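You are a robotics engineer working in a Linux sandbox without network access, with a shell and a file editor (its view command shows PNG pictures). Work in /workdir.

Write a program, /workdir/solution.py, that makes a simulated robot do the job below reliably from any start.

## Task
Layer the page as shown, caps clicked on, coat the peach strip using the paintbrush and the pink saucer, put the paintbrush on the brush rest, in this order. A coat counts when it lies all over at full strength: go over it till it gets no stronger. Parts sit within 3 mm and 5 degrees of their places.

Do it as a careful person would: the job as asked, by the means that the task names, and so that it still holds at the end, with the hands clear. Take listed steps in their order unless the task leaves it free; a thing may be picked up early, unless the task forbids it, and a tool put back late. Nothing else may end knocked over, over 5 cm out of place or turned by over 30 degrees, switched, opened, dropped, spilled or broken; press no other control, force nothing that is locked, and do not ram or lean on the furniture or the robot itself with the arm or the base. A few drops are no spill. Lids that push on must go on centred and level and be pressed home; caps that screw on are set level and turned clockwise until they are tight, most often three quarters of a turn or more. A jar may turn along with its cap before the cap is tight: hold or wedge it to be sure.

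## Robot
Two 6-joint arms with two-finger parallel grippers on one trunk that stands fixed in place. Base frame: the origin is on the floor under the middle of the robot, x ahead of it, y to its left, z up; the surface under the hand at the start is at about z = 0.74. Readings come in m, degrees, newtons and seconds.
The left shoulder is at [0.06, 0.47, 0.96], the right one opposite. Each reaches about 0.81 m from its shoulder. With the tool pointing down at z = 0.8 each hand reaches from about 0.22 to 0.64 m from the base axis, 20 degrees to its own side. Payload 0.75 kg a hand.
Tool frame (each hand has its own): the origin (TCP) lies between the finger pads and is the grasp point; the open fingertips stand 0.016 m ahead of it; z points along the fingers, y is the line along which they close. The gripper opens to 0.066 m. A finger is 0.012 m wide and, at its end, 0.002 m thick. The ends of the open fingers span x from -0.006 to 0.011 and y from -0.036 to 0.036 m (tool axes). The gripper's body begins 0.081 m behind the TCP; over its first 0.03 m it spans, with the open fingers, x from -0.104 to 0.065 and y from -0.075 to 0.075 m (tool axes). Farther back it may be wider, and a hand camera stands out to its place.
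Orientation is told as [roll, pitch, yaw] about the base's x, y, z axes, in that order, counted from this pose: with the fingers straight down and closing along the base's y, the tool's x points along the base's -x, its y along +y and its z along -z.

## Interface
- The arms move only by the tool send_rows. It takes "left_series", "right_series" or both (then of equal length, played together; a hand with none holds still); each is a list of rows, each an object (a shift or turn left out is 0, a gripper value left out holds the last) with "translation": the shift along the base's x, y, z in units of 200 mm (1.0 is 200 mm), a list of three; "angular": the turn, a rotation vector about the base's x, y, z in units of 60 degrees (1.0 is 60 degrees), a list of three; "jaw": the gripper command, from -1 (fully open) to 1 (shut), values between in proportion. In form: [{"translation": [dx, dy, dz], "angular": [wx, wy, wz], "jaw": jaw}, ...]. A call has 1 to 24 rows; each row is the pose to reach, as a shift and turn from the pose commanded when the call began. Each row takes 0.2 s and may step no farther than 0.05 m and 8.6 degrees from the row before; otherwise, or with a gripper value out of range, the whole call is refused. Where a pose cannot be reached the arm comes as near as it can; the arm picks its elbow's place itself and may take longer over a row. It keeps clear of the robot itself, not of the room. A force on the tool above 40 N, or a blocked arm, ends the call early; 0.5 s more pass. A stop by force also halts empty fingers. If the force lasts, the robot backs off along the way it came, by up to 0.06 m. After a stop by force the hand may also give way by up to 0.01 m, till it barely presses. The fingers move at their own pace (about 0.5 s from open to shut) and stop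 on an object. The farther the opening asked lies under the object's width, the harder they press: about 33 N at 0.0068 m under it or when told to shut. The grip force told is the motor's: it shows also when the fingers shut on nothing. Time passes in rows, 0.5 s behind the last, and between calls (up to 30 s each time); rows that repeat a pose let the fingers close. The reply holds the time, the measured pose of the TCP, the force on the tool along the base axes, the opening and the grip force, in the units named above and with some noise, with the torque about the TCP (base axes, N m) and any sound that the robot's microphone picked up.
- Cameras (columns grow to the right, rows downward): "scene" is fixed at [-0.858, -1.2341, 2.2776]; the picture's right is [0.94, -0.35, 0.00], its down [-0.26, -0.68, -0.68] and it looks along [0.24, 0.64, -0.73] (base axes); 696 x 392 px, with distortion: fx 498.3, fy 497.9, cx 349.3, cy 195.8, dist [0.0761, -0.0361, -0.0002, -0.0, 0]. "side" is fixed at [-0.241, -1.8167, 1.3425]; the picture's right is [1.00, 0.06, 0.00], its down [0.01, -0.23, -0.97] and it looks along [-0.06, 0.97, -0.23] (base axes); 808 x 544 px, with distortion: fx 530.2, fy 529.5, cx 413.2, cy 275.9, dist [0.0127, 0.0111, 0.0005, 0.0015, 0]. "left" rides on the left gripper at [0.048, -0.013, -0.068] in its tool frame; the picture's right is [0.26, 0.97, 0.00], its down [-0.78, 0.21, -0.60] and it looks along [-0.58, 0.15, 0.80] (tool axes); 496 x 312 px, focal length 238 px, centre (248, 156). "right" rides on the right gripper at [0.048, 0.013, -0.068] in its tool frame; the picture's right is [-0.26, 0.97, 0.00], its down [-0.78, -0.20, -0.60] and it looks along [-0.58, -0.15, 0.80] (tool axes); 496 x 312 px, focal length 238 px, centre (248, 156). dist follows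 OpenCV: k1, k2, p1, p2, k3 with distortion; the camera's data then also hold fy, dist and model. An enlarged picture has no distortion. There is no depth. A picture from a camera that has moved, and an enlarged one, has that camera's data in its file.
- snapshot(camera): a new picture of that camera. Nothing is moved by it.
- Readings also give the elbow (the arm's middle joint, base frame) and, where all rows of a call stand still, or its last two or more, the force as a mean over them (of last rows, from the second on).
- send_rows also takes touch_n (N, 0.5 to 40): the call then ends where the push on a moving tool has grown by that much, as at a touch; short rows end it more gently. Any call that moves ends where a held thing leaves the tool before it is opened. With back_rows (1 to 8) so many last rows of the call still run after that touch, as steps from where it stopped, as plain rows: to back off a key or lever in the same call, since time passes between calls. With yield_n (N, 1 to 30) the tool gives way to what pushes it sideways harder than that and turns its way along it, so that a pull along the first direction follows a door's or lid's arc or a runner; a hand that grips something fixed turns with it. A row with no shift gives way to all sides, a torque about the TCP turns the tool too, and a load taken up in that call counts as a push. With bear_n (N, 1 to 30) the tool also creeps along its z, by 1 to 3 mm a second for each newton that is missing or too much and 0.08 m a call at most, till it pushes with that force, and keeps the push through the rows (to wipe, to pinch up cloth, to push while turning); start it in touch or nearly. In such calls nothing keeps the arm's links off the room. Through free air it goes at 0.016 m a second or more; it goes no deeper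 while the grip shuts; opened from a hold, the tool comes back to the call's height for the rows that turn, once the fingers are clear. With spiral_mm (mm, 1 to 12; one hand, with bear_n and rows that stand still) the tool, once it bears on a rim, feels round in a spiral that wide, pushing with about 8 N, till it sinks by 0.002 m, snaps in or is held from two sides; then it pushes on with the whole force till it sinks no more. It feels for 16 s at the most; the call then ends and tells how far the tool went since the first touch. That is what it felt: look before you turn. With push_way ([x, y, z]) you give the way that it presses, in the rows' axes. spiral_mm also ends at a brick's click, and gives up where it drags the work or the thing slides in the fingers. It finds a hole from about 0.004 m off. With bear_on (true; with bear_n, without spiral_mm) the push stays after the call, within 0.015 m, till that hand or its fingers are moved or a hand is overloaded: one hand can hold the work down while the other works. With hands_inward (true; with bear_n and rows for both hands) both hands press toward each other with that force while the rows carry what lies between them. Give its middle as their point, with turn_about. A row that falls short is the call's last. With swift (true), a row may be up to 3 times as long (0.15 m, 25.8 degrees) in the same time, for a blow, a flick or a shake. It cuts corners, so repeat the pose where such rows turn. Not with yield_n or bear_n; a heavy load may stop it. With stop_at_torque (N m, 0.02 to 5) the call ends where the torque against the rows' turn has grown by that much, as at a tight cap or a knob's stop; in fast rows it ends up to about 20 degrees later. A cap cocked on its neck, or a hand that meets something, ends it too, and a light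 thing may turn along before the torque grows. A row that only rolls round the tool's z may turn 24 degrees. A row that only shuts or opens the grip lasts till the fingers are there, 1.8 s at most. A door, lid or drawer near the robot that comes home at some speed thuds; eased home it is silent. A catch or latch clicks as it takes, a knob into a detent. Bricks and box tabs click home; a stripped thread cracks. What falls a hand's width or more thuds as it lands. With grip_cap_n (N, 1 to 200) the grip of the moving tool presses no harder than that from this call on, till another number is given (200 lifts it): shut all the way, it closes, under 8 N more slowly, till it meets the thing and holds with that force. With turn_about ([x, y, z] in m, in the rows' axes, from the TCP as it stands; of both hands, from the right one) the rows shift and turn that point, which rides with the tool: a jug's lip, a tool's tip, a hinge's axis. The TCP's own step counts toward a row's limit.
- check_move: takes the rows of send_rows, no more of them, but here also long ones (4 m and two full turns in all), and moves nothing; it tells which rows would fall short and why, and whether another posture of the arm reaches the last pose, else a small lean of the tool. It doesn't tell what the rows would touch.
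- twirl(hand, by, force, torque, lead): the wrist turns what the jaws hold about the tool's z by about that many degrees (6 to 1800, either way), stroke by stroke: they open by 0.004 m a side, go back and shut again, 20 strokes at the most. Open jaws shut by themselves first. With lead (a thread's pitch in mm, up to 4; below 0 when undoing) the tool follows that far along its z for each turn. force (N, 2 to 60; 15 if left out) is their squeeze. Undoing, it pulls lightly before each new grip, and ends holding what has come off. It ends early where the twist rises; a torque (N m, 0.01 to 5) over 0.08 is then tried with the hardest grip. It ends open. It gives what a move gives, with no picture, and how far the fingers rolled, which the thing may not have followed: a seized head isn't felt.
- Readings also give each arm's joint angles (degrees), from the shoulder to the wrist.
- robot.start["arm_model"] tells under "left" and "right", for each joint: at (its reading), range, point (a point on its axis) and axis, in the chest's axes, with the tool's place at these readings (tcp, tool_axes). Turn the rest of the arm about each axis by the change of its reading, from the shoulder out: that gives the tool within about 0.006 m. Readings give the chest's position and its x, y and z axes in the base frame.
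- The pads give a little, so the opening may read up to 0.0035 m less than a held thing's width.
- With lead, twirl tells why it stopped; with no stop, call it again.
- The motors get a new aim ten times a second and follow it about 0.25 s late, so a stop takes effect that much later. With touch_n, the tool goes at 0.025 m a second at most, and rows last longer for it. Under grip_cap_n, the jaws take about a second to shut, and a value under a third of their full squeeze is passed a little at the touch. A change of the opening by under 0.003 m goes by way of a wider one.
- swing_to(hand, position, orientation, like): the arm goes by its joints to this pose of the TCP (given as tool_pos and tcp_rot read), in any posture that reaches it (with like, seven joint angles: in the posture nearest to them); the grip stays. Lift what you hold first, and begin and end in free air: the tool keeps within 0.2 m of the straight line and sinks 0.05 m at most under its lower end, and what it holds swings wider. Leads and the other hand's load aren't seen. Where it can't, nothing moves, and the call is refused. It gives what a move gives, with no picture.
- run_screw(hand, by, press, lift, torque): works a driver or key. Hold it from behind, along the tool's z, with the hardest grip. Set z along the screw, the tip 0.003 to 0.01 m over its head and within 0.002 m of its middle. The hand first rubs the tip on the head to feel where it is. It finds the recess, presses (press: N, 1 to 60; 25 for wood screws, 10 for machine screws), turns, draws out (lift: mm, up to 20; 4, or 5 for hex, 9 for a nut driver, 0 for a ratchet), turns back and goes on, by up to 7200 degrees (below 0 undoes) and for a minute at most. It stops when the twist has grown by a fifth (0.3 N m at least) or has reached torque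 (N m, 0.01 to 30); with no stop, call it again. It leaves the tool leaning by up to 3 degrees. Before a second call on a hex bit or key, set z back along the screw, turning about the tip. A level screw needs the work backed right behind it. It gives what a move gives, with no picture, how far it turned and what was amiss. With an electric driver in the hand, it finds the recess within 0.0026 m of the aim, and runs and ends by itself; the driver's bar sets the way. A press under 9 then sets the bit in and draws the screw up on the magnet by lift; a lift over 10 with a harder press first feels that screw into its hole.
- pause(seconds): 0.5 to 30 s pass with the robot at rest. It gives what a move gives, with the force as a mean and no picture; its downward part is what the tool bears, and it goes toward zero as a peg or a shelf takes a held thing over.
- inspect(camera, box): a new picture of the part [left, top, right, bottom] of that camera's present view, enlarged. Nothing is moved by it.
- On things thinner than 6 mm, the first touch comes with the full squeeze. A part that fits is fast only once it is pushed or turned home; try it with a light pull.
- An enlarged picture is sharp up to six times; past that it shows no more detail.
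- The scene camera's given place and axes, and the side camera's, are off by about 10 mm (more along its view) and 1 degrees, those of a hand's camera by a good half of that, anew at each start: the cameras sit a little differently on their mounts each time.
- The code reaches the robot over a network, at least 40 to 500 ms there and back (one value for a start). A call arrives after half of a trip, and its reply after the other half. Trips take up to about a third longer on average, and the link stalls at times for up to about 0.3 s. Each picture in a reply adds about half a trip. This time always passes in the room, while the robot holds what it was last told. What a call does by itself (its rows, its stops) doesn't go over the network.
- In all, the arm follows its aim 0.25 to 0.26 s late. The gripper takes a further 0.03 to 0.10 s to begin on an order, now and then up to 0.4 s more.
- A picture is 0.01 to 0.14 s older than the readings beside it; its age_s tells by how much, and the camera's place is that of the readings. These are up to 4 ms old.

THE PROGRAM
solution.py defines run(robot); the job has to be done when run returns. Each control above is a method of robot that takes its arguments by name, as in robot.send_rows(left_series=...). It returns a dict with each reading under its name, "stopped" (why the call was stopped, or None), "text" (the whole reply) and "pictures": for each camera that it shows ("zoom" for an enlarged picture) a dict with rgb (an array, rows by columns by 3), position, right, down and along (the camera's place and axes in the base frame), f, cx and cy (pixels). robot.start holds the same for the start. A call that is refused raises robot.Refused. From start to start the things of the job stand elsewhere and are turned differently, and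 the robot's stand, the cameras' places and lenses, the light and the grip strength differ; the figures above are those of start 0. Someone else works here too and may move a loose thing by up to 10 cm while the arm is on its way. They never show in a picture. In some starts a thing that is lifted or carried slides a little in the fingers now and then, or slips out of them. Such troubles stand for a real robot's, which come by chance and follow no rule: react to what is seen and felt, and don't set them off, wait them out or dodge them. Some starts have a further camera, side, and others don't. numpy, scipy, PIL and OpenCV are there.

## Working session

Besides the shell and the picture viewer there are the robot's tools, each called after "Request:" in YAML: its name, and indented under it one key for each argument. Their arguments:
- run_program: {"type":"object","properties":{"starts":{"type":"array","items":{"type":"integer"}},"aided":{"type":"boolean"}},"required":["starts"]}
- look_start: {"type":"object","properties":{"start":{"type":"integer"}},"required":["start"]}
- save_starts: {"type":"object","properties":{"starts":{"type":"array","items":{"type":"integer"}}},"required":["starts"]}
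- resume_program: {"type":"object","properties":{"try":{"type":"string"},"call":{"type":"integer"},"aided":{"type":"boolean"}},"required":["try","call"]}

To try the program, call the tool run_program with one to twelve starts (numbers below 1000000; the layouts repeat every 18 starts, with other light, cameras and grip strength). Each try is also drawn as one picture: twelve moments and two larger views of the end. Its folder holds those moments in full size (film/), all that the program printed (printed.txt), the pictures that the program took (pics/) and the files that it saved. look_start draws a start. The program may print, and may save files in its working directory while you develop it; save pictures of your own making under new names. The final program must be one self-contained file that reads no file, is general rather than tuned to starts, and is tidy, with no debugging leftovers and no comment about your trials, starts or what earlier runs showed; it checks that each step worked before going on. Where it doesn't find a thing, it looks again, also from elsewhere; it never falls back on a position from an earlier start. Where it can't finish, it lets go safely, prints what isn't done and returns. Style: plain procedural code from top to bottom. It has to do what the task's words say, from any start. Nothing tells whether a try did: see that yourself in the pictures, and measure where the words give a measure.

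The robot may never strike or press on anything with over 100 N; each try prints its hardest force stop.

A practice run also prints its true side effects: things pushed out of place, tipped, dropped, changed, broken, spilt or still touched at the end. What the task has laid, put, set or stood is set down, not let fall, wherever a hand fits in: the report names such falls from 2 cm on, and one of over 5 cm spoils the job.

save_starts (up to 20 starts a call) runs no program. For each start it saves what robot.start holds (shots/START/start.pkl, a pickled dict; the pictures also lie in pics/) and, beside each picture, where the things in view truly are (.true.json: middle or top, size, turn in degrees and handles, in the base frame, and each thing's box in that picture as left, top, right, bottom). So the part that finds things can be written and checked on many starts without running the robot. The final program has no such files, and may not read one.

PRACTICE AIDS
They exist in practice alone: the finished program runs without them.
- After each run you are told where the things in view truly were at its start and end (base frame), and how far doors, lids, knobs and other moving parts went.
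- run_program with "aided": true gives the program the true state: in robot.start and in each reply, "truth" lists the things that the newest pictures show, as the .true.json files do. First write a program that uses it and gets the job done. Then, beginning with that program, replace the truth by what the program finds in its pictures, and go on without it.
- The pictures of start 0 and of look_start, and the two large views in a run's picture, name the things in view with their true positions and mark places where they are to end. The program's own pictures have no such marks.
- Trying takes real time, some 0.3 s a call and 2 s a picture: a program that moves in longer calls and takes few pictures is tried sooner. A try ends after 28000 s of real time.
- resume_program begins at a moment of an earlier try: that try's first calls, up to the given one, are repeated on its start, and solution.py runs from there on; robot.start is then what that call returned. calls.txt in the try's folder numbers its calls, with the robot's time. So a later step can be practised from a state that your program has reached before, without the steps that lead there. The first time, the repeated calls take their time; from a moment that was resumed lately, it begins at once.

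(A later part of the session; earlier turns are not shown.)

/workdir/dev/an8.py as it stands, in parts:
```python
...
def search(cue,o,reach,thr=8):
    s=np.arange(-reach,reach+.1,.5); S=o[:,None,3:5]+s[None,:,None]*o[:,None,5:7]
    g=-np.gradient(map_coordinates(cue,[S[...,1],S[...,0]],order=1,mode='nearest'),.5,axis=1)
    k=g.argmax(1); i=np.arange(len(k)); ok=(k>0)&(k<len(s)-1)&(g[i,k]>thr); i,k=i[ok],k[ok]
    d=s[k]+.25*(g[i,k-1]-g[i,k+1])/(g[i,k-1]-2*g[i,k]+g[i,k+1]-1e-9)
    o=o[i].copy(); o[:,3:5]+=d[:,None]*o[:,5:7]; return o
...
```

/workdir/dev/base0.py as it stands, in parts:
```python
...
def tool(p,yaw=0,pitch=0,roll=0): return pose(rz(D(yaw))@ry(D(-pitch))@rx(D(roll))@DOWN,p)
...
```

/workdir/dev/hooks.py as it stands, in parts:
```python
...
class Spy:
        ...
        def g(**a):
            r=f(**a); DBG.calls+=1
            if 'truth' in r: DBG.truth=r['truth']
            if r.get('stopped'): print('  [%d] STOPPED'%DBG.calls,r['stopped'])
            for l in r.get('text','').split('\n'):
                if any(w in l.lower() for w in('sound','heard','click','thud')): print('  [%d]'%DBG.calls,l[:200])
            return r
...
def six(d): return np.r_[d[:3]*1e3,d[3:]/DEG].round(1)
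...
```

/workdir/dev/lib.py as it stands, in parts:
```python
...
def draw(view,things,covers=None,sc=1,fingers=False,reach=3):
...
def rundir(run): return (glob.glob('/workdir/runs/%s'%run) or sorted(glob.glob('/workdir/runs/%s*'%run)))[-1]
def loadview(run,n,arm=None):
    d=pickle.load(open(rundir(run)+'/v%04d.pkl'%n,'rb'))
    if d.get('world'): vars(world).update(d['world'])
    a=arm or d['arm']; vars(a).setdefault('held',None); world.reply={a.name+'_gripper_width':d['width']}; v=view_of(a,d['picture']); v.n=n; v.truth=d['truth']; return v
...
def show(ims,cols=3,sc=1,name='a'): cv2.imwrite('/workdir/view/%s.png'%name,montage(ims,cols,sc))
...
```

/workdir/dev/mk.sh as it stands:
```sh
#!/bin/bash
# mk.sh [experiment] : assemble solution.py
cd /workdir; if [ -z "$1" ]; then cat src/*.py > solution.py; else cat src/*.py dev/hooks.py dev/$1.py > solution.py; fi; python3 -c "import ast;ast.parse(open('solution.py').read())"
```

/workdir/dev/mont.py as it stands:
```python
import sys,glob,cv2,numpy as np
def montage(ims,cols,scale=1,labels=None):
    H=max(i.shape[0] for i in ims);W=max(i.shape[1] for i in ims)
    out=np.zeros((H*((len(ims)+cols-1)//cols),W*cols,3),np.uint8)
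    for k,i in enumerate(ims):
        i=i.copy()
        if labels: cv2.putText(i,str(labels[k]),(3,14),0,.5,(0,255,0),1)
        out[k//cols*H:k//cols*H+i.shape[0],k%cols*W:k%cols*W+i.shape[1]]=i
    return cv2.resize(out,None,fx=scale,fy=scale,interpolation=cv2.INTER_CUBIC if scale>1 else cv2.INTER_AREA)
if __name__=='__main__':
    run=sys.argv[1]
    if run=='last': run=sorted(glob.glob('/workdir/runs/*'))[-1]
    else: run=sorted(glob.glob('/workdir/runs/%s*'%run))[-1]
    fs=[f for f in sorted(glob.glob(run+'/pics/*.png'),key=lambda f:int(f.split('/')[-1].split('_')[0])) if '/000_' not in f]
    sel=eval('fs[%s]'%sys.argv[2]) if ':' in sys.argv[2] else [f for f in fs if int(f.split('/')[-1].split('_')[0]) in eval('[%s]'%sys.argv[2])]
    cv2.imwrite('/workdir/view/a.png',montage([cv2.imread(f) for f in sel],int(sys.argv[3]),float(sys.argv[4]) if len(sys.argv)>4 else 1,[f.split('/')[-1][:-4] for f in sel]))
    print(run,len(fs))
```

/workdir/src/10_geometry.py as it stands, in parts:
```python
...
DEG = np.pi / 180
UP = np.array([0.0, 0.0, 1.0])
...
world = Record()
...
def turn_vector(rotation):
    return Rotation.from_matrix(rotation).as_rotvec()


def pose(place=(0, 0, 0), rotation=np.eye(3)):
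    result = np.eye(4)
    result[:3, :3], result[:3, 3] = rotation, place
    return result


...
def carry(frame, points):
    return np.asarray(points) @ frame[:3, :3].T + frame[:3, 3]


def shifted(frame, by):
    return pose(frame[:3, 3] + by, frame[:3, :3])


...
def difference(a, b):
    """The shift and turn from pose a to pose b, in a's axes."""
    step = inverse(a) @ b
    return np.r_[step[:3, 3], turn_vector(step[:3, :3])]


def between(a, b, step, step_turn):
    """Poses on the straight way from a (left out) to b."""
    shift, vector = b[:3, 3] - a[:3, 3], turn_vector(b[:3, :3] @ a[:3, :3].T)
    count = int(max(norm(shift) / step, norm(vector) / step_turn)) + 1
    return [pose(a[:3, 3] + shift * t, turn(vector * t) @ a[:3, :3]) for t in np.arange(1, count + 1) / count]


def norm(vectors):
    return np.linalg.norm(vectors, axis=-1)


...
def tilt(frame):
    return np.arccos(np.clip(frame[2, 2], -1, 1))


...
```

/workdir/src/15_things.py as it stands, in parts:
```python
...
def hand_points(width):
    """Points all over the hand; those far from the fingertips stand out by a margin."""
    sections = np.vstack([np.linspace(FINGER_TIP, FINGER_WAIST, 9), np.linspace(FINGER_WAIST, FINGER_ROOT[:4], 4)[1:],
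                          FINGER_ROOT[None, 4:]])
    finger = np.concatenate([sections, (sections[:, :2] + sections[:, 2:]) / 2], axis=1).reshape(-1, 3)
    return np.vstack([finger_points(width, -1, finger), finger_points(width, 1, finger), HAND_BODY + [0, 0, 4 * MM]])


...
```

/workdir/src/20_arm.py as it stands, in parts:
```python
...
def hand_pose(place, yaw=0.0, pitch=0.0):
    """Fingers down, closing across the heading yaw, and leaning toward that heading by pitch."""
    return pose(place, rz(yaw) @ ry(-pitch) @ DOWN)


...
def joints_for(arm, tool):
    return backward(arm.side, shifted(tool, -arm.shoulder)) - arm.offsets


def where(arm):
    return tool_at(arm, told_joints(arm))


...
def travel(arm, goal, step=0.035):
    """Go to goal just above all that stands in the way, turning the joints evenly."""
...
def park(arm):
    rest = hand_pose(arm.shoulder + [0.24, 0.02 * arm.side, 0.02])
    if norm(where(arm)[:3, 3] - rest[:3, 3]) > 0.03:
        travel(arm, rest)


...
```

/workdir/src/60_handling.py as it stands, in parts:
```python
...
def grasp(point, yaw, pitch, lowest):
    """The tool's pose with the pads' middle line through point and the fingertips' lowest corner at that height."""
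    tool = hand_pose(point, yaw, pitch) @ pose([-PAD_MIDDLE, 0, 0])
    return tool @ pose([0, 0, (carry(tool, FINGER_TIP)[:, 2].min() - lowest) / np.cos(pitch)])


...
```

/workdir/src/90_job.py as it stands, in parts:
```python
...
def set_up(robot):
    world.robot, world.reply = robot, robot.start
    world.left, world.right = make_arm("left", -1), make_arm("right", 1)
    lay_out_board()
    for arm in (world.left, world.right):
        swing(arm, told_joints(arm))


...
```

```bash
cd /workdir; grep -v "sight" runs/039_start0/printed.txt | cut -c1-170 | head -230
```

```text
[2] STEP survey [] t=1
[28] FIND brush True [  75 -243   29] 171 4
[28] FIND saucer True [  55 -429   14] 0 8
CKPT  48
[48] STEP clear_brush [] t=86
[48] TAKE right brush [  75 -243   29] tilt 3 yaw 171 pitch 2 w 0.03 score 8.45
[52]   locate see_before_gripping brush [ 2.8  0.3  0.6 -0.2  1.4 -0.1] 96 0.85  True
[54]   settle 1.8 mm 1
[58]   settle 2.7 mm 3
[59]   held 0.011 [-4.3  0.3  0.6  0.2  1.4  0.1]
[61]   settle 0.9 mm 0
  [62] let go [  76.3 -500.7   17.5] F [1.6, 0.0, 0.4] None w 0.011 33.4
[66]   locate see_again brush [-4.6  0.8 -0.7 -0.1 -2.   0.6] 103 0.90  True
CKPT  66
[66] STEP lay_layer [0] t=124
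[66] TAKE right blue [   0 -150   21] tilt 0 yaw 0 pitch 10 w 0.066 score 6.40
[68]   locate see_before_gripping blue [ 0.4 -0.2 -0.3 -0.4 -0.3  0. ] 125 0.97 (np.int64(11), np.int64(15)) True
[69]   settle 2.0 mm 0
[70]   settle 0.8 mm 0
[71]   held 0.0555 [-0.9 -0.2  0.   0.4 -0.3 -0.1]
[73]   locate <genexpr> blue [ 0.2 -0.5 -0.2 -0.  -0.2 -0.5] 115 0.94 (np.int64(11), np.int64(17)) True
[73]   locate <genexpr> blue [ 0.2 -0.6 -0.2 -0.1 -0.2 -0.5] 115 0.94 (np.int64(11), np.int64(17)) True
[75]   settle 0.7 mm 2
[79]   locate <genexpr> blue [ 0.1 -0.  -0.   0.   0.   0. ] 116 0.94 (np.int64(12), np.int64(19)) True
[79]   locate <genexpr> blue [ 0.  -0.  -0.  -0.1  0.   0. ] 115 0.94 (np.int64(11), np.int64(17)) True
[82]   settle 0.7 mm 3
  [83] let go [-61.  -39.6  42.4] F [-1.0, -2.1, 0.4] None w 0.0555 8.8
[86]   locate move_strip blue [ 1.3  0.5 -0.8 -0.  -0.4  0.2] 123 0.96 (np.int64(11), np.int64(15)) True
[86] TAKE left blue [  0 225  21] tilt 0 yaw 0 pitch 10 w 0.066 score 6.33
[89]   locate see_before_gripping blue [-0.2 -0.3 -0.1  0.1 -0.2 -0.1] 133 0.98 (np.int64(13), np.int64(16)) True
[90]   settle 0.6 mm 0
[92]   settle 0.5 mm 1
[93]   held 0.0555 [-1.  -0.2 -0.1 -0.1 -0.2  0.1]
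[95]   locate <genexpr> blue [-0.5  0.  -0.5 -0.1  0.2  0. ] 127 0.96 (np.int64(15), np.int64(19)) True
[95]   locate <genexpr> blue [-0.4  0.1 -0.3 -1.1  0.2  0. ] 127 0.97 (np.int64(17), np.int64(20)) True
[99]   settle 0.2 mm 4
  [100] let go [-61.3  39.7  39.8] F [-0.9, 1.5, -0.6] None w 0.0555 9.2
[103]   locate move_strip blue [ 0.2  0.  -0.4 -0.6 -0.3 -0. ] 132 0.99 (np.int64(15), np.int64(16)) True
CKPT  103
[103] STEP lay_layer [1] t=183
[103] TAKE left black [  0 305  21] tilt 0 yaw 0 pitch 10 w 0.049999999999999996 score 6.09
[105]   locate see_before_gripping black [-0.1 -0.1 -0.4 -0.5 -0.1 -0.1] 117 0.89 (np.int64(6), np.int64(10)) True
[106]   settle 0.8 mm 0
[108]   settle 0.5 mm 1
[109]   held 0.0355 [-0.1  0.1  1.2  0.5 -0.1 -0. ]
[111]   locate <genexpr> black [ 0.3  0.2  0.5 -0.  -0.2  0.1] 104 0.88 (np.int64(8), np.int64(15)) True
[111]   locate <genexpr> black [ 2.1  0.2  0.6 -0.8 -0.2  0.1] 100 0.89 (np.int64(9), np.int64(11)) True
[113]   settle 0.6 mm 2
  [114] let go [-62.3  39.3  43.6] F [-1.1, 0.6, -0.1] None w 0.0355 9.5
[117]   locate move_strip black [ 0.3 -0.2 -0.4 -0.5 -0.3  0. ] 124 0.95 (np.int64(7), np.int64(11)) True
[117] TAKE left black [  0 375  21] tilt 0 yaw 0 pitch 0 w 0.049999999999999996 score 5.85
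[119]   locate see_before_gripping black [ 0.1  0.4 -0.8 -0.4 -0.2 -0.1] 135 0.85 (np.int64(19), np.int64(26)) True
[120]   settle 0.7 mm 0
[121]   settle 0.3 mm 0
[122]   held 0.0355 [ 0.2  0.6  1.5  0.4 -0.2  0.1]
[124]   locate <genexpr> black [-0.1 -0.4 -0.4 -0.   0.2 -0.3] 118 0.97 (np.int64(2), np.int64(2)) True
[124]   locate <genexpr> black [-0.1 -0.4 -0.4 -0.1  0.2 -0.3] 117 0.96 (np.int64(2), np.int64(2)) True
[127]   settle 0.5 mm 3
  [128] let go [-60.1 -41.4  42.3] F [-1.8, 3.1, -0.6] None w 0.0355 8.1
[131]   locate move_strip black [ 2.1 -0.7 -0.8 -0.2 -0.1 -0. ] 129 0.91 (np.int64(6), np.int64(11)) True
CKPT  131
[131] STEP lay_layer [2] t=230
[131] TAKE left peach [  0 138  21] tilt 0 yaw 0 pitch 10 w 0.066 score 6.37
[133]   locate see_before_gripping peach [-0.4 -0.6  0.2 -0.1 -0.2 -0.1] 137 1.00 (np.int64(16), np.int64(16)) True
[134]   settle 0.2 mm 0
[135]   settle 0.9 mm 0
[136]   held 0.0575 [ 0.1 -0.5  0.9  0.1 -0.2  0. ]
[138]   locate <genexpr> peach [-0.   0.3  0.6 -0.1 -0.3  0.2] 109 0.82 (np.int64(23), np.int64(24)) True
[138]   locate <genexpr> peach [-0.   0.3  0.6 -0.2 -0.3  0.2] 110 0.83 (np.int64(23), np.int64(24)) True
[145]   settle 0.8 mm 7
  [146] let go [-62.5  -0.   46.9] F [-1.4, 2.4, -0.1] None w 0.0575 8.8
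[149]   locate move_strip peach [-0.5  0.3  0.1 -0.2 -0.3 -0. ] 124 0.91 (np.int64(17), np.int64(17)) True
CKPT  149
[149] STEP cap_post [array([86, 40, 29])] t=254
[153] check [ 136 -112   15] -> [(array([ 135, -112,   15]), 2, -1)]
[157] check [  50 -276   15] -> [(array([  50, -276,   15]), 2, 76)]
[160] check [  21 -314   15] -> [(array([  21, -315,   15]), 2, 78)]
[163] check [ -33 -455    6] -> [(array([ -33, -456,    6]), 1, 42)]
[166] check [ 129 -245   15] -> [(array([ 129, -246,   16]), 1, -71)]
[170] check [243   5 131] -> [(array([230,  25, 133]), 91, 170)]
[173] check [239 100 125] -> [(array([220, 119, 138]), 90, 168)]
[176] check [-157   37    6] -> [(array([-157,   37,    6]), 90, 179)]
[179] check [237  24 122] -> []
[179] TAKE right cap [ 135 -112   15] tilt 1 yaw 38 pitch 26 w 0.03 score -1.21
[183]   locate see_before_gripping cap [ 1.6 -0.4 -0.9 -0.  -0.  -0. ] 48 0.72  True
[184]   settle 0.5 mm 0
[185]   settle 0.4 mm 0
[186]   held 0.0125 [-0.5 -1.3  1.4  0.  -0.  -0. ]
[188]   settle 0.6 mm 1
  [189] let go [-133.8 -119.    31.6] F [-0.1, 0.1, 0.6] None w 0.0125 32.8
[194] check [-131 -119   17] -> [(array([-132, -119,   15]), 1, 132)]
[194] TAKE left cap [-132 -119   15] tilt 1 yaw -64 pitch 19 w 0.03 score 3.34
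[199]   locate see_before_gripping cap [-0.4 -1.  -1.  -0.   0.   0. ] 57 0.88  True
[200]   settle 1.1 mm 0
[201]   settle 0.5 mm 0
[202]   held 0.0125 [-1.  -0.8  0.3  0.  -0.  -0. ]
[205]   locate <genexpr> cap [ 0.7 -0.8  0.4 -0.1 -0.3  0. ] 35 0.92  True
[205]   locate <genexpr> cap [ 0.8 -0.8  0.4  0.2  0.1  0.1] 35 0.90  True
[205]   locate seat_cap post [-0.5  0.7 -0.1  0.   0.  -0. ] 23 0.88  True
[208]   settle 0.6 mm 3
[210]   press 12 from 5.8 to [ 0.  -0.3 -1.2] [3.15, -2.92, 12.56] []
  [211] heard: snap
[211]   press 20 from -1.2 to [ 0.1 -0.3 -1.6] [7.07, -5.85, 20.48] ['snap']
  [211] let go [84.5 41.4 48.4] F [6.9, -5.6, 21.7] [7.07, -5.85, 20.48] w 0.0123 33.0
CKPT  213
[213] STEP cap_post [array([ 86, -40,  29])] t=381
[213] TAKE right cap [ 129 -246   16] tilt 1 yaw -1 pitch 26 w 0.03 score 2.87
[217]   locate see_before_gripping cap [ 0.6 -1.  -0.7 -0.   0.   0. ] 54 0.81  True
[218]   settle 0.7 mm 0
[220]   settle 0.6 mm 1
[221]   held 0.0125 [-0.2 -0.9  1.8  0.   0.  -0. ]
[224]   locate <genexpr> cap [ 1.1 -0.3 -0.4 -0.2  0.4 -0. ] 34 0.94  True
[224]   locate <genexpr> cap [ 1.2 -0.4 -0.6 -0.3  0.3 -0. ] 34 0.94  True
[224]   locate seat_cap post [-0.1 -0.6 -0.2 -0.  -0.   0. ] 21 0.78  True
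[228]   settle 0.7 mm 4
[233]   locate <genexpr> cap [ 0.1 -0.1 -0.1 -0.  -0.2 -0. ] 31 0.86  True
[233]   locate <genexpr> cap [ 0.2 -0.1 -0.2  0.3 -0.6 -0.1] 31 0.86  True
[233]   locate seat_cap post [-0.2 -0.7 -0.2 -0.  -0.   0. ] 19 0.68  True
[240]   settle 0.9 mm 7
[245]   locate <genexpr> cap [-0.   0.   0.   0.  -0.3  0. ] 35 0.97  True
[245]   locate <genexpr> cap [ 0.   0.  -0.  -0.  -0.5  0. ] 35 0.97  True
[245]   locate seat_cap post [-0.  -0.7 -0.2 -0.   0.   0. ] 22 0.81  True
[252]   settle 1.7 mm 7
  [254] heard: snap
[254]   press 12 from 4.9 to [-1.1 -0.2 -0.9] [6.28, 6.52, 11.45] ['snap']
  [254] let go [ 85.  -43.7  48.3] F [6.5, 5.8, 12.9] [6.28, 6.52, 11.45] w 0.0125 32.5
CKPT  256
[256] STEP cap_post [array([-86,  40,  29])] t=441
[256] TAKE right cap [  50 -276   15] tilt 1 yaw 59 pitch 20 w 0.03 score 3.08
[259]   locate see_before_gripping cap [ 0.  -0.2 -0.6  0.   0.   0. ] 61 0.91  True
[260]   settle 0.9 mm 0
[261]   settle 0.4 mm 0
[262]   held 0.0125 [ 0.3 -0.1  0.7 -0.  -0.  -0. ]
[265]   locate <genexpr> cap [ 0.3  0.1 -0.4  0.8 -0.6 -0. ] 32 0.82  True
[265]   locate <genexpr> cap [ 0.3  0.2 -0.6  3.2 -1.8 -0.1] 32 0.82  True
[265]   locate seat_cap post [-0.1 -0.4 -0.2  0.   0.   0. ] 21 0.78  True
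[272]   settle 0.9 mm 7
  [274] heard: snap
[274]   press 12 from 5.0 to [-0.2 -0.2 -1.8] [1.6, 4.74, 14.05] ['snap']
  [274] let go [-86.4  38.8  47.8] F [1.9, 4.1, 15.4] [1.6, 4.74, 14.05] w 0.0125 32.8
CKPT  276
[276] STEP cap_post [array([-86, -40,  29])] t=470
[276] TAKE right cap [  21 -315   15] tilt 1 yaw 27 pitch 10 w 0.03 score 3.52
[279]   locate see_before_gripping cap [ 0.1 -0.1 -0.4  0.  -0.   0. ] 55 0.86  True
[280]   settle 1.2 mm 0
[281]   settle 1.2 mm 0
[282]   held 0.0125 [-0.8 -0.2  2.1 -0.  -0.   0. ]
[285]   locate <genexpr> cap [ 1.1  0.5 -0.5  0.9 -1.5 -0. ] 32 0.94  True
[285]   locate <genexpr> cap [ 0.5  0.3  0.2  4.3 -4.9  0. ] 36 1.00  True
[285]   locate seat_cap post [-0.3 -1.2 -0.2  0.  -0.   0. ] 18 0.72  True
[292]   settle 0.9 mm 7
  [294] heard: snap
[294]   press 12 from 4.4 to [ 0.1 -0.6 -1.3] [4.49, 6.8, 12.94] ['snap']
  [294] let go [-85.6 -38.5  45.2] F [5.1, 7.2, 13.0] [4.49, 6.8, 12.94] w 0.0125 32.7
CKPT  296
[296] STEP cap_post [array([86,  0, 33])] t=499
[296] TAKE right cap [ -33 -456    6] tilt 0 yaw -49 pitch 34 w 0.03 score 2.50
[300]   locate see_before_gripping cap [ 0.5 -1.  -1.4  0.  -0.  -0. ] 65 0.97  True
[302]   settle 0.9 mm 1
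[306]   settle 1.3 mm 3
[307]   held 0.0125 [ 0.1 -0.3  1.9 -0.   0.   0. ]
[310]   locate <genexpr> cap [ 0.2 -0.5  1.6 -0.8 -0.6 -0. ] 28 0.85  True
[310]   locate <genexpr> cap [ 0.4 -0.9  1.3 -1.7 -0.8 -0.1] 29 0.85  True
[310]   locate seat_cap post [-0.4 -1.3 -0.3  0.   0.   0. ] 23 0.79  True
[315]   settle 0.4 mm 5
[320]   locate <genexpr> cap [ 0.3 -0.6 -0.5  0.3  0.3 -0. ] 29 0.88  True
[320]   locate <genexpr> cap [-7.6 11.7 10.6 -7.7 -8.4  0.2] 23 0.68  True
[320]   locate seat_cap post [-0.4 -1.2 -0.3  0.   0.   0. ] 22 0.76  True
[327]   settle 1.2 mm 7
[329]   press 12 from 6.2 to [ 0.5 -0.1 -1.6] [8.76, 9.68, 11.06] []
[330]   press 20 from -1.6 to [ 0.8 -0.2 -2.1] [8.81, 9.73, 20.82] []
[334]   locate <genexpr> cap [ 0.3 -0.3  0.1 -1.  -1.  -0. ] 32 0.94  True
[334]   locate <genexpr> cap [-3.   4.9  4.7 -5.1 -5.3 -0. ] 23 0.70  True
[334]   locate seat_cap post [-0.5 -1.5 -0.3  0.   0.   0. ] 22 0.76  True
[337]   settle 0.6 mm 3
[342]   locate <genexpr> cap [ 0.  -0.   0.1 -0.4 -0.3 -0. ] 27 0.79  True
[342]   locate <genexpr> cap [ 0.1 -0.2 -0.1 -0.8 -0.8  0. ] 29 0.85  True
[342]   locate seat_cap post [-0.6 -1.5 -0.4  0.   0.   0. ] 20 0.71  True
[345]   settle 0.7 mm 3
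[350]   locate <genexpr> cap [-0.   0.  -0.  -0.1 -0.1 -0. ] 30 0.88  True
[350]   locate <genexpr> cap [ 0.  -0.1 -0.1 -0.2 -0.4 -0.1] 31 0.91  True
[350]   locate seat_cap post [-0.4 -1.5 -0.3  0.   0.   0. ] 21 0.72  True
[357]   settle 3.1 mm 7
[362]   locate <genexpr> cap [ 0.2 -0.2 -0.2 -0.1 -0.1 -0. ] 30 0.88  True
[362]   locate <genexpr> cap [ 0.3 -0.4 -0.4 -0.  -0.8 -0.2] 28 0.82  True
[362]   locate seat_cap post [-0.3 -1.2 -0.2  0.   0.   0. ] 20 0.71  True
[367]   settle 0.4 mm 5
[369] SETBACK a cap doesn't click on its post
[371]   settle 1.3 mm 1
  [372] let go [ -37.8 -451.5   21.8] F [-1.1, -0.4, -0.6] None w 0.0125 33.5
[383] check [ -35 -455    6] -> [(array([ -35, -456,    6]), 1, 46)]
[383] TAKE right cap [ -35 -456    6] tilt 1 yaw -34 pitch 34 w 0.03 score 2.51
[386]   locate see_before_gripping cap [ 0.6 -1.1 -1.6  0.  -0.  -0. ] 62 0.93  True
[387]   settle 1.5 mm 0
[391]   settle 0.7 mm 3
[392]   held 0.0125 [-0.2 -0.6  2.1 -0.   0.   0. ]
[395]   locate <genexpr> cap [ 0.4 -0.3  2.5 -1.3 -1.9 -0. ] 27 0.84  True
[395]   locate <genexpr> cap [ 0.8 -0.7  2.2 -2.5 -3.4  0.1] 27 0.84  True
[395]   locate seat_cap post [-0.4 -1.3 -0.3  0.   0.   0. ] 21 0.72  True
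[397]   settle 0.4 mm 2
  [399] heard: snap
[399]   press 12 from 5.8 to [0.5 0.  0. ] [1.64, 1.73, 14.84] ['snap']
  [399] let go [83.4 -4.4 50.9] F [-0.2, 1.0, 14.6] [1.64, 1.73, 14.84] w 0.0125 32.7
CKPT  401
[401] STEP cap_post [array([-86,   0,  33])] t=655
[401] TAKE left cap [-157   37    6] tilt 89 yaw -1 pitch 48 w 0.03 score 2.26
[406]   locate see_before_gripping cap [ 0.2 -0.   0.1  0.9  0.  -0. ] 34 0.71  True
[414]   settle 8.3 mm 7
[418]   settle 10.4 mm 3
  [419] let go [-162.7   37.7   38.5] F [1.8, 1.5, 1.9] [1.31, 1.19, 1.81] w 0.0 23.6
[421] SETBACK the fingers missed the cap
[430] check [-156   37    6] -> [(array([-156,   37,    6]), 89, 179)]
[430] TAKE left cap [-156   37    6] tilt 89 yaw -1 pitch 48 w 0.023 score 1.91
[433]   locate see_before_gripping cap [ 0.1 -0.   0.5  0.7  0.  -0. ] 13 1.00  False
[433] SETBACK the cap has moved
[442] check [-156   37    6] -> [(array([-156,   38,    6]), 90, 179)]
[442] TAKE left cap [-156   38    6] tilt 89 yaw 0 pitch 48 w 0.03 score 1.57
[445]   locate see_before_gripping cap [ 0.1 -0.   0.5  2.9  0.  -0. ] 17 0.89  True
[453]   settle 27.9 mm 7
[457]   settle 33.1 mm 3
  [458] let go [-171.1   32.    84.9] F [0.3, 0.8, 1.0] [0.26, 0.69, 0.75] w 0.0 25.9
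[460] SETBACK the fingers missed the cap
[469] check [-156   38    6] -> [(array([-156,   38,    7]), 90, 179)]
[469] TAKE left cap [-156   38    7] tilt 89 yaw -1 pitch 48 w 0.03 score 1.57
[473]   locate see_before_gripping cap [ 0.2 -0.  -0.2 -0.9 -0.   0. ] 32 0.67  True
[488]   settle 145.2 mm 13
[494]   settle 32.8 mm 3
  [495] let go [-165.8   44.3   84.2] F [0.1, 0.0, 1.4] [-0.11, -0.92, 0.79] w 0.0 26.1
[497] SETBACK the fingers missed the cap
[506] check [-156   38    6] -> [(array([-156,   38,    7]), 89, 179)]
```

```bash
cd /workdir/runs/039_start0; ls -l --time-style=full-iso v0006.pkl v0047.pkl ckpt48.pkl ckpt149.pkl ckpt401.pkl printed.txt 2>/dev/null | awk '{print $5,$7,$9}'; du -sh . ; df -h /workdir | tail -1; sed -n 325,332p calls.txt | cut -c1-200; cd ../../dev; python3 - <<'E'
from lib import *
ims=[]
for n in (310,320,334,342,395,300):
    v=loadview('039',n); a=v.arm
    T=[t for t in (v.truth or []) if 'cap' in t['name']]
    print(n,[(t['centre'],t['tilt']) for t in T],(v.tool[:3,3]*1e3).round(1), a.held and (a.held.pose[:3,3]*1e3).round(1), a.held and round(tilt(a.held.pose)/DEG,1))
    ims.append(draw(v,[a.held,world.posts[4]] if a.held else world.caps))
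show(ims,3)
E
```

```text
64401 22:10:30.417016784 ckpt149.pkl
77001 22:19:31.205042637 ckpt401.pkl
53929 22:07:44.735965004 ckpt48.pkl
19795 22:25:03.641058530 printed.txt
503703 22:06:37.222970802 v0006.pkl
125M	.
/dev/vda        252G  2.7G   79G   4% /
325 539.6 s send_rows
326 540.5 s send_rows
327 541.5 s send_rows
328 543.2 s send_rows
329 545.0 s send_rows
330 546.6 s send_rows
331 548.7 s send_rows
332 550.7 s send_rows
310 [([0.353, 0.009, 0.776], 0), ([0.525, 0.089, 0.776], 0), ([0.525, 0.009, 0.776], 0), ([0.353, 0.089, 0.776], 0), ([0.526, 0.051, 0.804], 1)] [84.2 -2.9 76. ] [87.1  0.4 61.8] 1.0
320 [([0.353, 0.009, 0.776], 0), ([0.525, 0.089, 0.776], 0), ([0.525, 0.009, 0.776], 0), ([0.353, 0.089, 0.776], 0), ([0.525, 0.05, 0.799], 2)] [83.6 -3.1 70.5] [86.9  0.4 57.4] 0.8
334 [([0.353, 0.009, 0.776], 0), ([0.525, 0.089, 0.776], 0), ([0.525, 0.009, 0.776], 0), ([0.353, 0.089, 0.776], 0), ([0.526, 0.049, 0.804], 5)] [83.8 -4.3 75.6] [87.7 -0.2 62. ] 0.9
342 [([0.353, 0.009, 0.776], 0), ([0.525, 0.089, 0.776], 0), ([0.525, 0.009, 0.776], 0), ([0.353, 0.089, 0.776], 0), ([0.523, 0.047, 0.796], 3)] [80.7 -5.9 67.6] [84.6 -1.9 54. ] 1.2
395 [([0.353, 0.009, 0.776], 0), ([0.525, 0.089, 0.776], 0), ([0.525, 0.009, 0.776], 0), ([0.353, 0.089, 0.776], 0), ([0.525, 0.052, 0.808], 1)] [83.3 -1.6 79.9] [86.   1.5 65.5] 1.1
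300 [([0.353, 0.009, 0.776], 0), ([0.525, 0.089, 0.776], 0), ([0.353, 0.089, 0.776], 0), ([0.407, -0.405, 0.746], 0)] [ -37.1 -452.4   54.2] None None
```

View /workdir/view/a.png

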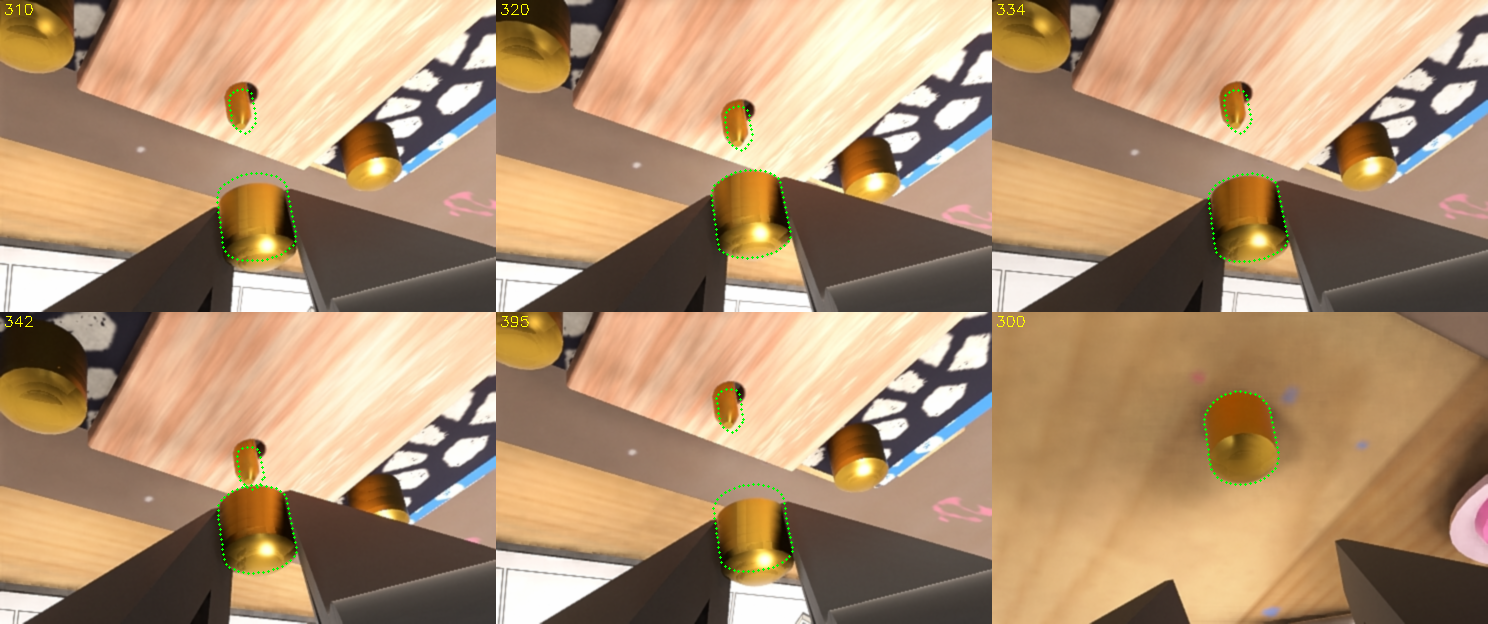

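```bash
cd /workdir/dev; cat > x20.py <<'E'
def run(robot):
    set_up(Spy(robot)); L,R=world.left,world.right
    w=pickle.load(open('/workdir/runs/039_start0/ckpt401.pkl','rb'))
    park(R)
    for a in (L,R):
        o=w[a.name]; a.offsets,a.shoulder,a.mount=o.offsets,o.shoulder,o.mount
    for z in (.06,.03,.015):
        T=shifted(grasp(np.array([-.157,.037,.006]),0,48*DEG,.001),z*UP)
        travel(L,T); print(z,six(difference(T,where(L))),joints_for(L,T)/DEG,world.reply['left_joint angles']); print(world.reply['text'][:400])
    print(list(world.reply))
    r=robot.check_move(left_series=[{'translation':[0,0,-.07]}]); print(list(r),r['text'][:900])
    r=robot.check_move(left_series=[{'translation':[0,0,.1]}]); print(list(r),r['text'][:900])
    robot.snapshot(camera='scene'); robot.snapshot(camera='side')
E
./mk.sh x20
```

```text
(no output)
```

Request:
run_program:
  starts: [0]
  aided: true

```text
start 0: the program ran to its end; ended at 15 s after 10 calls; force stops 0; side effects: none; picture: runs/040_start0/film.png
truly, at the start (base frame, m): blue strip middle [0.44, 0.275, 0.763], turned -90.0 degrees; blue strip middle [0.44, -0.1, 0.763], turned -90.0 degrees; black strip middle [0.44, 0.355, 0.763], turned -90.0 degrees; black strip middle [0.44, 0.425, 0.763], turned -90.0 degrees; peach strip middle [0.44, 0.188, 0.763], turned -90.0 degrees; post cap middle [0.461, -0.264, 0.755], turned 53.0 degrees; post cap middle [0.576, -0.062, 0.755], turned -141.0 degrees; post cap middle [0.283, 0.088, 0.747], turned 86.0 degrees; post cap middle [0.49, -0.226, 0.755], turned -106.0 degrees; post cap middle [0.407, -0.405, 0.746], turned 103.0 degrees; paintbrush middle [0.514, -0.193, 0.769], turned 171.0 degrees; pink saucer middle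 [0.496, -0.38, 0.753], turned 12.0 degrees; brush rest top [0.415, -0.185, 0.765], turned 90.0 degrees; paintbrush bristles middle [0.41, -0.177, 0.773], turned to 0.1 degrees (shut -45.0, open 45.0); journal with brass posts middle [0.44, 0.05, 0.765], turned -90.0 degrees; brown work board middle [0.44, 0.05, 0.755], turned -90.0 degrees
truly, at the end (base frame, m): blue strip middle [0.44, 0.275, 0.763], turned -90.0 degrees; blue strip middle [0.44, -0.1, 0.763], turned -90.0 degrees; black strip middle [0.44, 0.355, 0.763], turned -90.0 degrees; black strip middle [0.44, 0.425, 0.763], turned -90.0 degrees; peach strip middle [0.44, 0.188, 0.763], turned -90.0 degrees; post cap middle [0.461, -0.264, 0.755], turned 53.0 degrees; post cap middle [0.283, 0.088, 0.747], turned 86.0 degrees; post cap middle [0.49, -0.226, 0.755], turned -106.0 degrees; post cap middle [0.407, -0.405, 0.746], turned 103.0 degrees; paintbrush middle [0.514, -0.193, 0.769], turned 171.0 degrees; pink saucer middle [0.496, -0.38, 0.753], turned 12.0 degrees; brush rest top [0.415, -0.185, 0.765], turned 90.0 degrees; journal with brass posts middle [0.44, 0.05, 0.765], turned -90.0 degrees; brown work board middle [0.44, 0.05, 0.755], turned -90.0 degrees; paintbrush bristles middle [0.41, -0.177, 0.773], turned to 0.1 degrees (shut -45.0, open 45.0)
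truly, parts that move: paintbrush bristles turns from -45 (shut) to 45 (open) degrees: 0.1 at the start, 0.1 to 0.1 on the way, 0.1 at the end
0.06 [-0.3  0.7  1.6 -0.1  0.2 -0.3] [ 78.4925  30.1545 111.8983 -63.8453  53.3824 130.7458] [78.2, 30.3, 0.0, 111.8, -63.7, 53.1, 130.6]
clock: 10.1
left_tool_pos: [0.2831, 0.1029, 0.8144]
left_tcp_rot: [-0.4, -46.3, 5.3]
left_ft_force: [0.3, 0.6, -0.4]
left_wrist_torque: [0.02, -0.01, 0.03]
left_gripper_width: 0.066
left_finger_force: 0.1
left_joint angles: [78.2, 30.3, 0.0, 111.8, -63.7, 53.1, 130.6]
left_elbow: [0.102, 0.272, 1.1889]
right_tool_pos: [0.3019, -0.4507, 0.9835]
right_tcp_rot: [0.2, -0.7, -0.1]
right_ft_force: [-0.3
0.03 [-0.3  0.3  1.9 -0.3  0.  -0.2] [ 78.4925  34.8031 111.4421 -66.9553  51.882  135.7453] [78.3, 35.1, 0.0, 111.2, -66.8, 51.9, 135.6]
clock: 11.8
left_tool_pos: [0.284, 0.1027, 0.7849]
left_tcp_rot: [-0.2, -46.8, 5.3]
left_ft_force: [0.6, 0.6, 0.0]
left_wrist_torque: [0.03, -0.03, 0.11]
left_gripper_width: 0.066
left_finger_force: 0.0
left_joint angles: [78.3, 35.1, 0.0, 111.2, -66.8, 51.9, 135.6]
left_elbow: [0.1048, 0.2531, 1.1711]
right_tool_pos: [0.3019, -0.4507, 0.9833]
right_tcp_rot: [0.2, -0.7, -0.1]
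right_ft_force: [0.2,
0.015 [ 0.3 -0.5  2.1 -0.1  0.3 -0.3] [ 78.4925  37.2094 111.0004 -68.4906  51.2543 138.1583] [78.2, 37.6, 0.0, 110.6, -68.3, 50.9, 138.0]
clock: 13.6
left_tool_pos: [0.2841, 0.102, 0.7696]
left_tcp_rot: [-0.6, -46.6, 5.6]
left_ft_force: [1.3, -0.2, -0.5]
left_wrist_torque: [0.02, -0.03, 0.02]
left_gripper_width: 0.066
left_finger_force: 0.0
left_joint angles: [78.2, 37.6, 0.0, 110.6, -68.3, 50.9, 138.0]
left_elbow: [0.1071, 0.2451, 1.1611]
right_tool_pos: [0.3018, -0.4507, 0.9832]
right_tcp_rot: [0.2, -0.7, -0.1]
right_ft_force: [0.
['stopped', 'text', 'clock', 'left_tool_pos', 'left_tcp_rot', 'left_ft_force', 'left_wrist_torque', 'left_gripper_width', 'left_finger_force', 'left_joint angles', 'left_elbow', 'right_tool_pos', 'right_tcp_rot', 'right_ft_force', 'right_wrist_torque', 'right_gripper_width', 'right_finger_force', 'right_joint angles', 'right_elbow', "left joints allow a turn about the tool's z of", 'chest position', 'chest axes', 'truth', 'pictures']
['stopped', 'text', 'left hand would fall short', 'truth', 'pictures'] left hand would fall short: row 1 (row 1: the arm would meet the robot's body; short by 0.009 m and 0.0 degrees; no clear posture reaches the last pose from here; it does with the tool turned by [-8.0, 10.0, -8.0] degrees about the base axes)
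['stopped', 'text', 'every row is in reach', 'truth', 'pictures'] every row is in reach
```

```bash
cd /workdir/dev; cat > x20.py <<'E'
def probe(arm,T0,T1,n=20):
    rows=[T0]+between(T0,T1,norm((T1-T0)[:3,3])/(n-.5),9)
    s=[{"translation": ((r[:3,3]-arm.command[:3,3])/.2).tolist(),"angular": (turn_vector(r[:3,:3]@arm.command[:3,:3].T)/(60*DEG)).tolist()} for r in rows]
    r=world.robot.check_move(**{arm.name+'_series':s}); t=r['text']; m=re.search(r'short: rows? (\d+)',t)
    if not m: return None,t[:40]
    return rows[int(m.group(1))-1],re.search(r'\(row \d+: ([^;]*)',t).group(1)[:40]
def run(robot):
    set_up(Spy(robot)); L,R=world.left,world.right; park(R); park(L); out=[]
    for arm in (L,R):
      s=-arm.side
      for x,y,yaw,p in [(x,.15,0,0) for x in (.06,.12,.16,.19,.21,.23,.26)]+[(x,.1,0,p) for p in (20,35,48) for x in (.22,.25,.28,.31,.34)]+[(x,.2,-60,p) for p in (-40,40) for x in (.2,.24,.28)]+[(x,.2,-120,p) for p in (-40,) for x in (.2,.24,.28,.32)]+[(x,y,0,40) for x in (.25,.29) for y in (.0,.3,.6)]+[(x,.47,a,p) for x in (.25,.29) for a,p in((0,0),(0,20),(90,40),(90,-40))]:
        if arm is R and not(p==48): continue
        T,why=probe(arm,hand_pose([x,y*s,.83],yaw*s*DEG,p*DEG),hand_pose([x,y*s,.73],yaw*s*DEG,p*DEG))
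        print(arm.name[0],x,y,yaw,p,None if T is None else T[2,3].round(3),why if 'body' not in why else ''); out.append((arm.name,x,y*s,yaw*s,p,T,why))
    pickle.dump(out,open('probe.pkl','wb')); print({k:v for k,v in robot.start.items() if k not in('pictures','truth','text','arm_model')}.keys())
E
./mk.sh x20
```

```text
(no output)
```

Request:
run_program:
  starts: [0]
  aided: true

```text
start 0: the program ran to its end; ended at 23 s after 55 calls; force stops 0; side effects: none; picture: runs/041_start0/film.png
truly, at the start (base frame, m): blue strip middle [0.44, 0.275, 0.763], turned -90.0 degrees; blue strip middle [0.44, -0.1, 0.763], turned -90.0 degrees; black strip middle [0.44, 0.355, 0.763], turned -90.0 degrees; black strip middle [0.44, 0.425, 0.763], turned -90.0 degrees; peach strip middle [0.44, 0.188, 0.763], turned -90.0 degrees; post cap middle [0.461, -0.264, 0.755], turned 53.0 degrees; post cap middle [0.576, -0.062, 0.755], turned -141.0 degrees; post cap middle [0.283, 0.088, 0.747], turned 86.0 degrees; post cap middle [0.49, -0.226, 0.755], turned -106.0 degrees; post cap middle [0.407, -0.405, 0.746], turned 103.0 degrees; paintbrush middle [0.514, -0.193, 0.769], turned 171.0 degrees; pink saucer middle [0.496, -0.38, 0.753], turned 12.0 degrees; brush rest top [0.415, -0.185, 0.765], turned 90.0 degrees; paintbrush bristles middle [0.41, -0.177, 0.773], turned to 0.1 degrees (shut -45.0, open 45.0); journal with brass posts middle [0.44, 0.05, 0.765], turned -90.0 degrees; brown work board middle [0.44, 0.05, 0.755], turned -90.0 degrees
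truly, at the end (base frame, m): blue strip middle [0.44, 0.275, 0.763], turned -90.0 degrees; blue strip middle [0.44, -0.1, 0.763], turned -90.0 degrees; black strip middle [0.44, 0.355, 0.763], turned -90.0 degrees; black strip middle [0.44, 0.425, 0.763], turned -90.0 degrees; peach strip middle [0.44, 0.188, 0.763], turned -90.0 degrees; post cap middle [0.461, -0.264, 0.755], turned 53.0 degrees; post cap middle [0.283, 0.088, 0.747], turned 86.0 degrees; post cap middle [0.49, -0.226, 0.755], turned -106.0 degrees; post cap middle [0.407, -0.405, 0.746], turned 103.0 degrees; paintbrush middle [0.514, -0.193, 0.769], turned 171.0 degrees; pink saucer middle [0.496, -0.38, 0.753], turned 12.0 degrees; brush rest top [0.415, -0.185, 0.765], turned 90.0 degrees; paintbrush bristles middle [0.41, -0.177, 0.773], turned to 0.1 degrees (shut -45.0, open 45.0)
truly, parts that move: paintbrush bristles turns from -45 (shut) to 45 (open) degrees: 0.1 at the start, 0.1 to 0.1 on the way, 0.1 at the end
l 0.06 0.15 0 0 0.83 
l 0.12 0.15 0 0 0.83 
l 0.16 0.15 0 0 0.83 
l 0.19 0.15 0 0 0.825 
l 0.21 0.15 0 0 0.76 
l 0.23 0.15 0 0 0.76 
l 0.26 0.15 0 0 None every row is in reach
l 0.22 0.1 0 20 0.79 
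l 0.25 0.1 0 20 0.785 
l 0.28 0.1 0 20 None every row is in reach
l 0.31 0.1 0 20 None every row is in reach
l 0.34 0.1 0 20 None every row is in reach
l 0.22 0.1 0 35 0.81 
l 0.25 0.1 0 35 0.805 
l 0.28 0.1 0 35 0.74 
l 0.31 0.1 0 35 None every row is in reach
l 0.34 0.1 0 35 None every row is in reach
l 0.22 0.1 0 48 0.83 
l 0.25 0.1 0 48 0.83 
l 0.28 0.1 0 48 0.825 
l 0.31 0.1 0 48 0.765 
l 0.34 0.1 0 48 None every row is in reach
l 0.2 0.2 -60 -40 0.83 
l 0.24 0.2 -60 -40 None every row is in reach
l 0.28 0.2 -60 -40 None every row is in reach
l 0.2 0.2 -60 40 0.83 the arm can't take that pose from this p
l 0.24 0.2 -60 40 0.83 the arm can't take that pose from this p
l 0.28 0.2 -60 40 0.74 joint 6 at its end (1 is at the shoulder
l 0.2 0.2 -120 -40 0.83 
l 0.24 0.2 -120 -40 0.825 
l 0.28 0.2 -120 -40 0.77 
l 0.32 0.2 -120 -40 None every row is in reach
l 0.25 0.0 0 40 0.815 
l 0.25 0.3 0 40 0.815 
l 0.25 0.6 0 40 0.815 
l 0.29 0.0 0 40 0.745 
l 0.29 0.3 0 40 0.75 
l 0.29 0.6 0 40 0.765 joint 6 at its end (1 is at the shoulder
l 0.25 0.47 0 0 None every row is in reach
l 0.25 0.47 0 20 0.825 
l 0.25 0.47 90 40 0.785 
l 0.25 0.47 90 -40 0.785 
l 0.29 0.47 0 0 None every row is in reach
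l 0.29 0.47 0 20 None every row is in reach
l 0.29 0.47 90 40 None every row is in reach
l 0.29 0.47 90 -40 None every row is in reach
r 0.22 0.1 0 48 0.83 
r 0.25 0.1 0 48 0.83 
r 0.28 0.1 0 48 0.825 
r 0.31 0.1 0 48 0.765 
r 0.34 0.1 0 48 None every row is in reach
dict_keys(['stopped', 'clock', 'left_tool_pos', 'left_tcp_rot', 'left_ft_force', 'left_wrist_torque', 'left_gripper_width', 'left_finger_force', 'left_joint angles', 'left_elbow', 'right_tool_pos', 'right_tcp_rot', 'right_ft_force', 'right_wrist_torque', 'right_gripper_width', 'right_finger_force', 'right_joint angles', 'right_elbow', 'chest position', 'chest axes'])
```

```bash
cat /workdir/runs/041*/printed.txt | paste - - - | cut -c1-200
```

```text
l 0.06 0.15 0 0 0.83 	l 0.12 0.15 0 0 0.83 	l 0.16 0.15 0 0 0.83 
l 0.19 0.15 0 0 0.825 	l 0.21 0.15 0 0 0.76 	l 0.23 0.15 0 0 0.76 
l 0.26 0.15 0 0 None every row is in reach	l 0.22 0.1 0 20 0.79 	l 0.25 0.1 0 20 0.785 
l 0.28 0.1 0 20 None every row is in reach	l 0.31 0.1 0 20 None every row is in reach	l 0.34 0.1 0 20 None every row is in reach
l 0.22 0.1 0 35 0.81 	l 0.25 0.1 0 35 0.805 	l 0.28 0.1 0 35 0.74 
l 0.31 0.1 0 35 None every row is in reach	l 0.34 0.1 0 35 None every row is in reach	l 0.22 0.1 0 48 0.83 
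l 0.25 0.1 0 48 0.83 	l 0.28 0.1 0 48 0.825 	l 0.31 0.1 0 48 0.765 
l 0.34 0.1 0 48 None every row is in reach	l 0.2 0.2 -60 -40 0.83 	l 0.24 0.2 -60 -40 None every row is in reach
l 0.28 0.2 -60 -40 None every row is in reach	l 0.2 0.2 -60 40 0.83 the arm can't take that pose from this p	l 0.24 0.2 -60 40 0.83 the arm can't take that pose from this p
l 0.28 0.2 -60 40 0.74 joint 6 at its end (1 is at the shoulder	l 0.2 0.2 -120 -40 0.83 	l 0.24 0.2 -120 -40 0.825 
l 0.28 0.2 -120 -40 0.77 	l 0.32 0.2 -120 -40 None every row is in reach	l 0.25 0.0 0 40 0.815 
l 0.25 0.3 0 40 0.815 	l 0.25 0.6 0 40 0.815 	l 0.29 0.0 0 40 0.745 
l 0.29 0.3 0 40 0.75 	l 0.29 0.6 0 40 0.765 joint 6 at its end (1 is at the shoulder	l 0.25 0.47 0 0 None every row is in reach
l 0.25 0.47 0 20 0.825 	l 0.25 0.47 90 40 0.785 	l 0.25 0.47 90 -40 0.785 
l 0.29 0.47 0 0 None every row is in reach	l 0.29 0.47 0 20 None every row is in reach	l 0.29 0.47 90 40 None every row is in reach
l 0.29 0.47 90 -40 None every row is in reach	r 0.22 0.1 0 48 0.83 	r 0.25 0.1 0 48 0.83 
r 0.28 0.1 0 48 0.825 	r 0.31 0.1 0 48 0.765 	r 0.34 0.1 0 48 None every row is in reach
dict_keys(['stopped', 'clock', 'left_tool_pos', 'left_tcp_rot', 'left_ft_force', 'left_wrist_torque', 'left_gripper_width', 'left_finger_force', 'left_joint angles', 'left_elbow', 'right_tool_pos', 'r
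```

```bash
cd /workdir/dev; cat > t25.py <<'E'
from lib import *
D=[d for d in pickle.load(open(rundir('041')+'/probe.pkl','rb')) if d[5] is None or 'body' in d[6]]
pts=hand_points(.066)
def dist(T,xf,zt):
    p=carry(T,pts); g=np.c_[p[:,0]-xf,p[:,2]-zt]; return g.max(1).min()
res=[]
for xf in np.arange(.17,.23,.005):
  for zt in np.arange(.78,.83,.005):
    bl=[dist(d[5],xf,zt) for d in D if d[5] is not None]
    fr=[dist(shifted(d[5],.005*UP) if d[5] is not None else hand_pose([d[1],d[2],.73],d[3]*DEG,d[4]*DEG),xf,zt) for d in D if d[5] is None or d[5][2,3]<.829]
    res.append((max(bl)-np.mean(np.minimum(fr,max(bl))),xf,zt,max(bl),min(fr)))
for r in sorted(res)[:6]: print(np.round(r,4))
_,xf,zt,_,_=sorted(res)[0]
for d in D:
    if d[5] is None or d[5][2,3]<.829: print(d[1:5],None if d[5] is None else d[5][2,3].round(3),round(dist(d[5] if d[5] is not None else hand_pose([d[1],d[2],.73],d[3]*DEG,d[4]*DEG),xf,zt)*1e3),end=' | ')
E
python3 t25.py
```

```text
[ 0.0255  0.17    0.825   0.0337 -0.0292]
[ 0.0265  0.19    0.78    0.0465 -0.0129]
[ 0.0265  0.195   0.785   0.0415 -0.0179]
[ 0.0265  0.205   0.795   0.0315 -0.0279]
[ 0.0265  0.21    0.8     0.0265 -0.0329]
[ 0.0265  0.215   0.805   0.0215 -0.0379]
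(0.19, 0.15, 0, 0) 0.825 7 | (0.21, 0.15, 0, 0) 0.76 -8 | (0.23, 0.15, 0, 0) 0.76 2 | (0.26, 0.15, 0, 0) None 25 | (0.22, 0.1, 0, 20) 0.79 -1 | (0.25, 0.1, 0, 20) 0.785 6 | (0.28, 0.1, 0, 20) None 11 | (0.31, 0.1, 0, 20) None 32 | (0.34, 0.1, 0, 20) None 62 | (0.22, 0.1, 0, 35) 0.81 -2 | (0.25, 0.1, 0, 35) 0.805 0 | (0.28, 0.1, 0, 35) 0.74 -11 | (0.31, 0.1, 0, 35) None 9 | (0.34, 0.1, 0, 35) None 28 | (0.28, 0.1, 0, 48) 0.825 9 | (0.31, 0.1, 0, 48) 0.765 -5 | (0.34, 0.1, 0, 48) None -12 | (0.24, 0.2, -60, -40) None 6 | (0.28, 0.2, -60, -40) None 45 | (0.24, 0.2, -120, -40) 0.825 -8 | (0.28, 0.2, -120, -40) 0.77 -29 | (0.32, 0.2, -120, -40) None 11 | (0.25, 0.0, 0, 40) 0.815 -1 | (0.25, 0.3, 0, 40) 0.815 -1 | (0.25, 0.6, 0, 40) 0.815 -1 | (0.29, 0.0, 0, 40) 0.745 -17 | (0.29, 0.3, 0, 40) 0.75 -13 | (0.25, 0.47, 0, 0) None 15 | (0.25, 0.47, 0, 20) 0.825 34 | (0.25, 0.47, 90, 40) 0.785 5 | (0.25, 0.47, 90, -40) 0.785 5 | (0.29, 0.47, 0, 0) None 55 | (0.29, 0.47, 0, 20) None 12 | (0.29, 0.47, 90, 40) None 45 | (0.29, 0.47, 90, -40) None 45 | (0.28, -0.1, 0, 48) 0.825 9 | (0.31, -0.1, 0, 48) 0.765 -5 | (0.34, -0.1, 0, 48) None -12 | 
```

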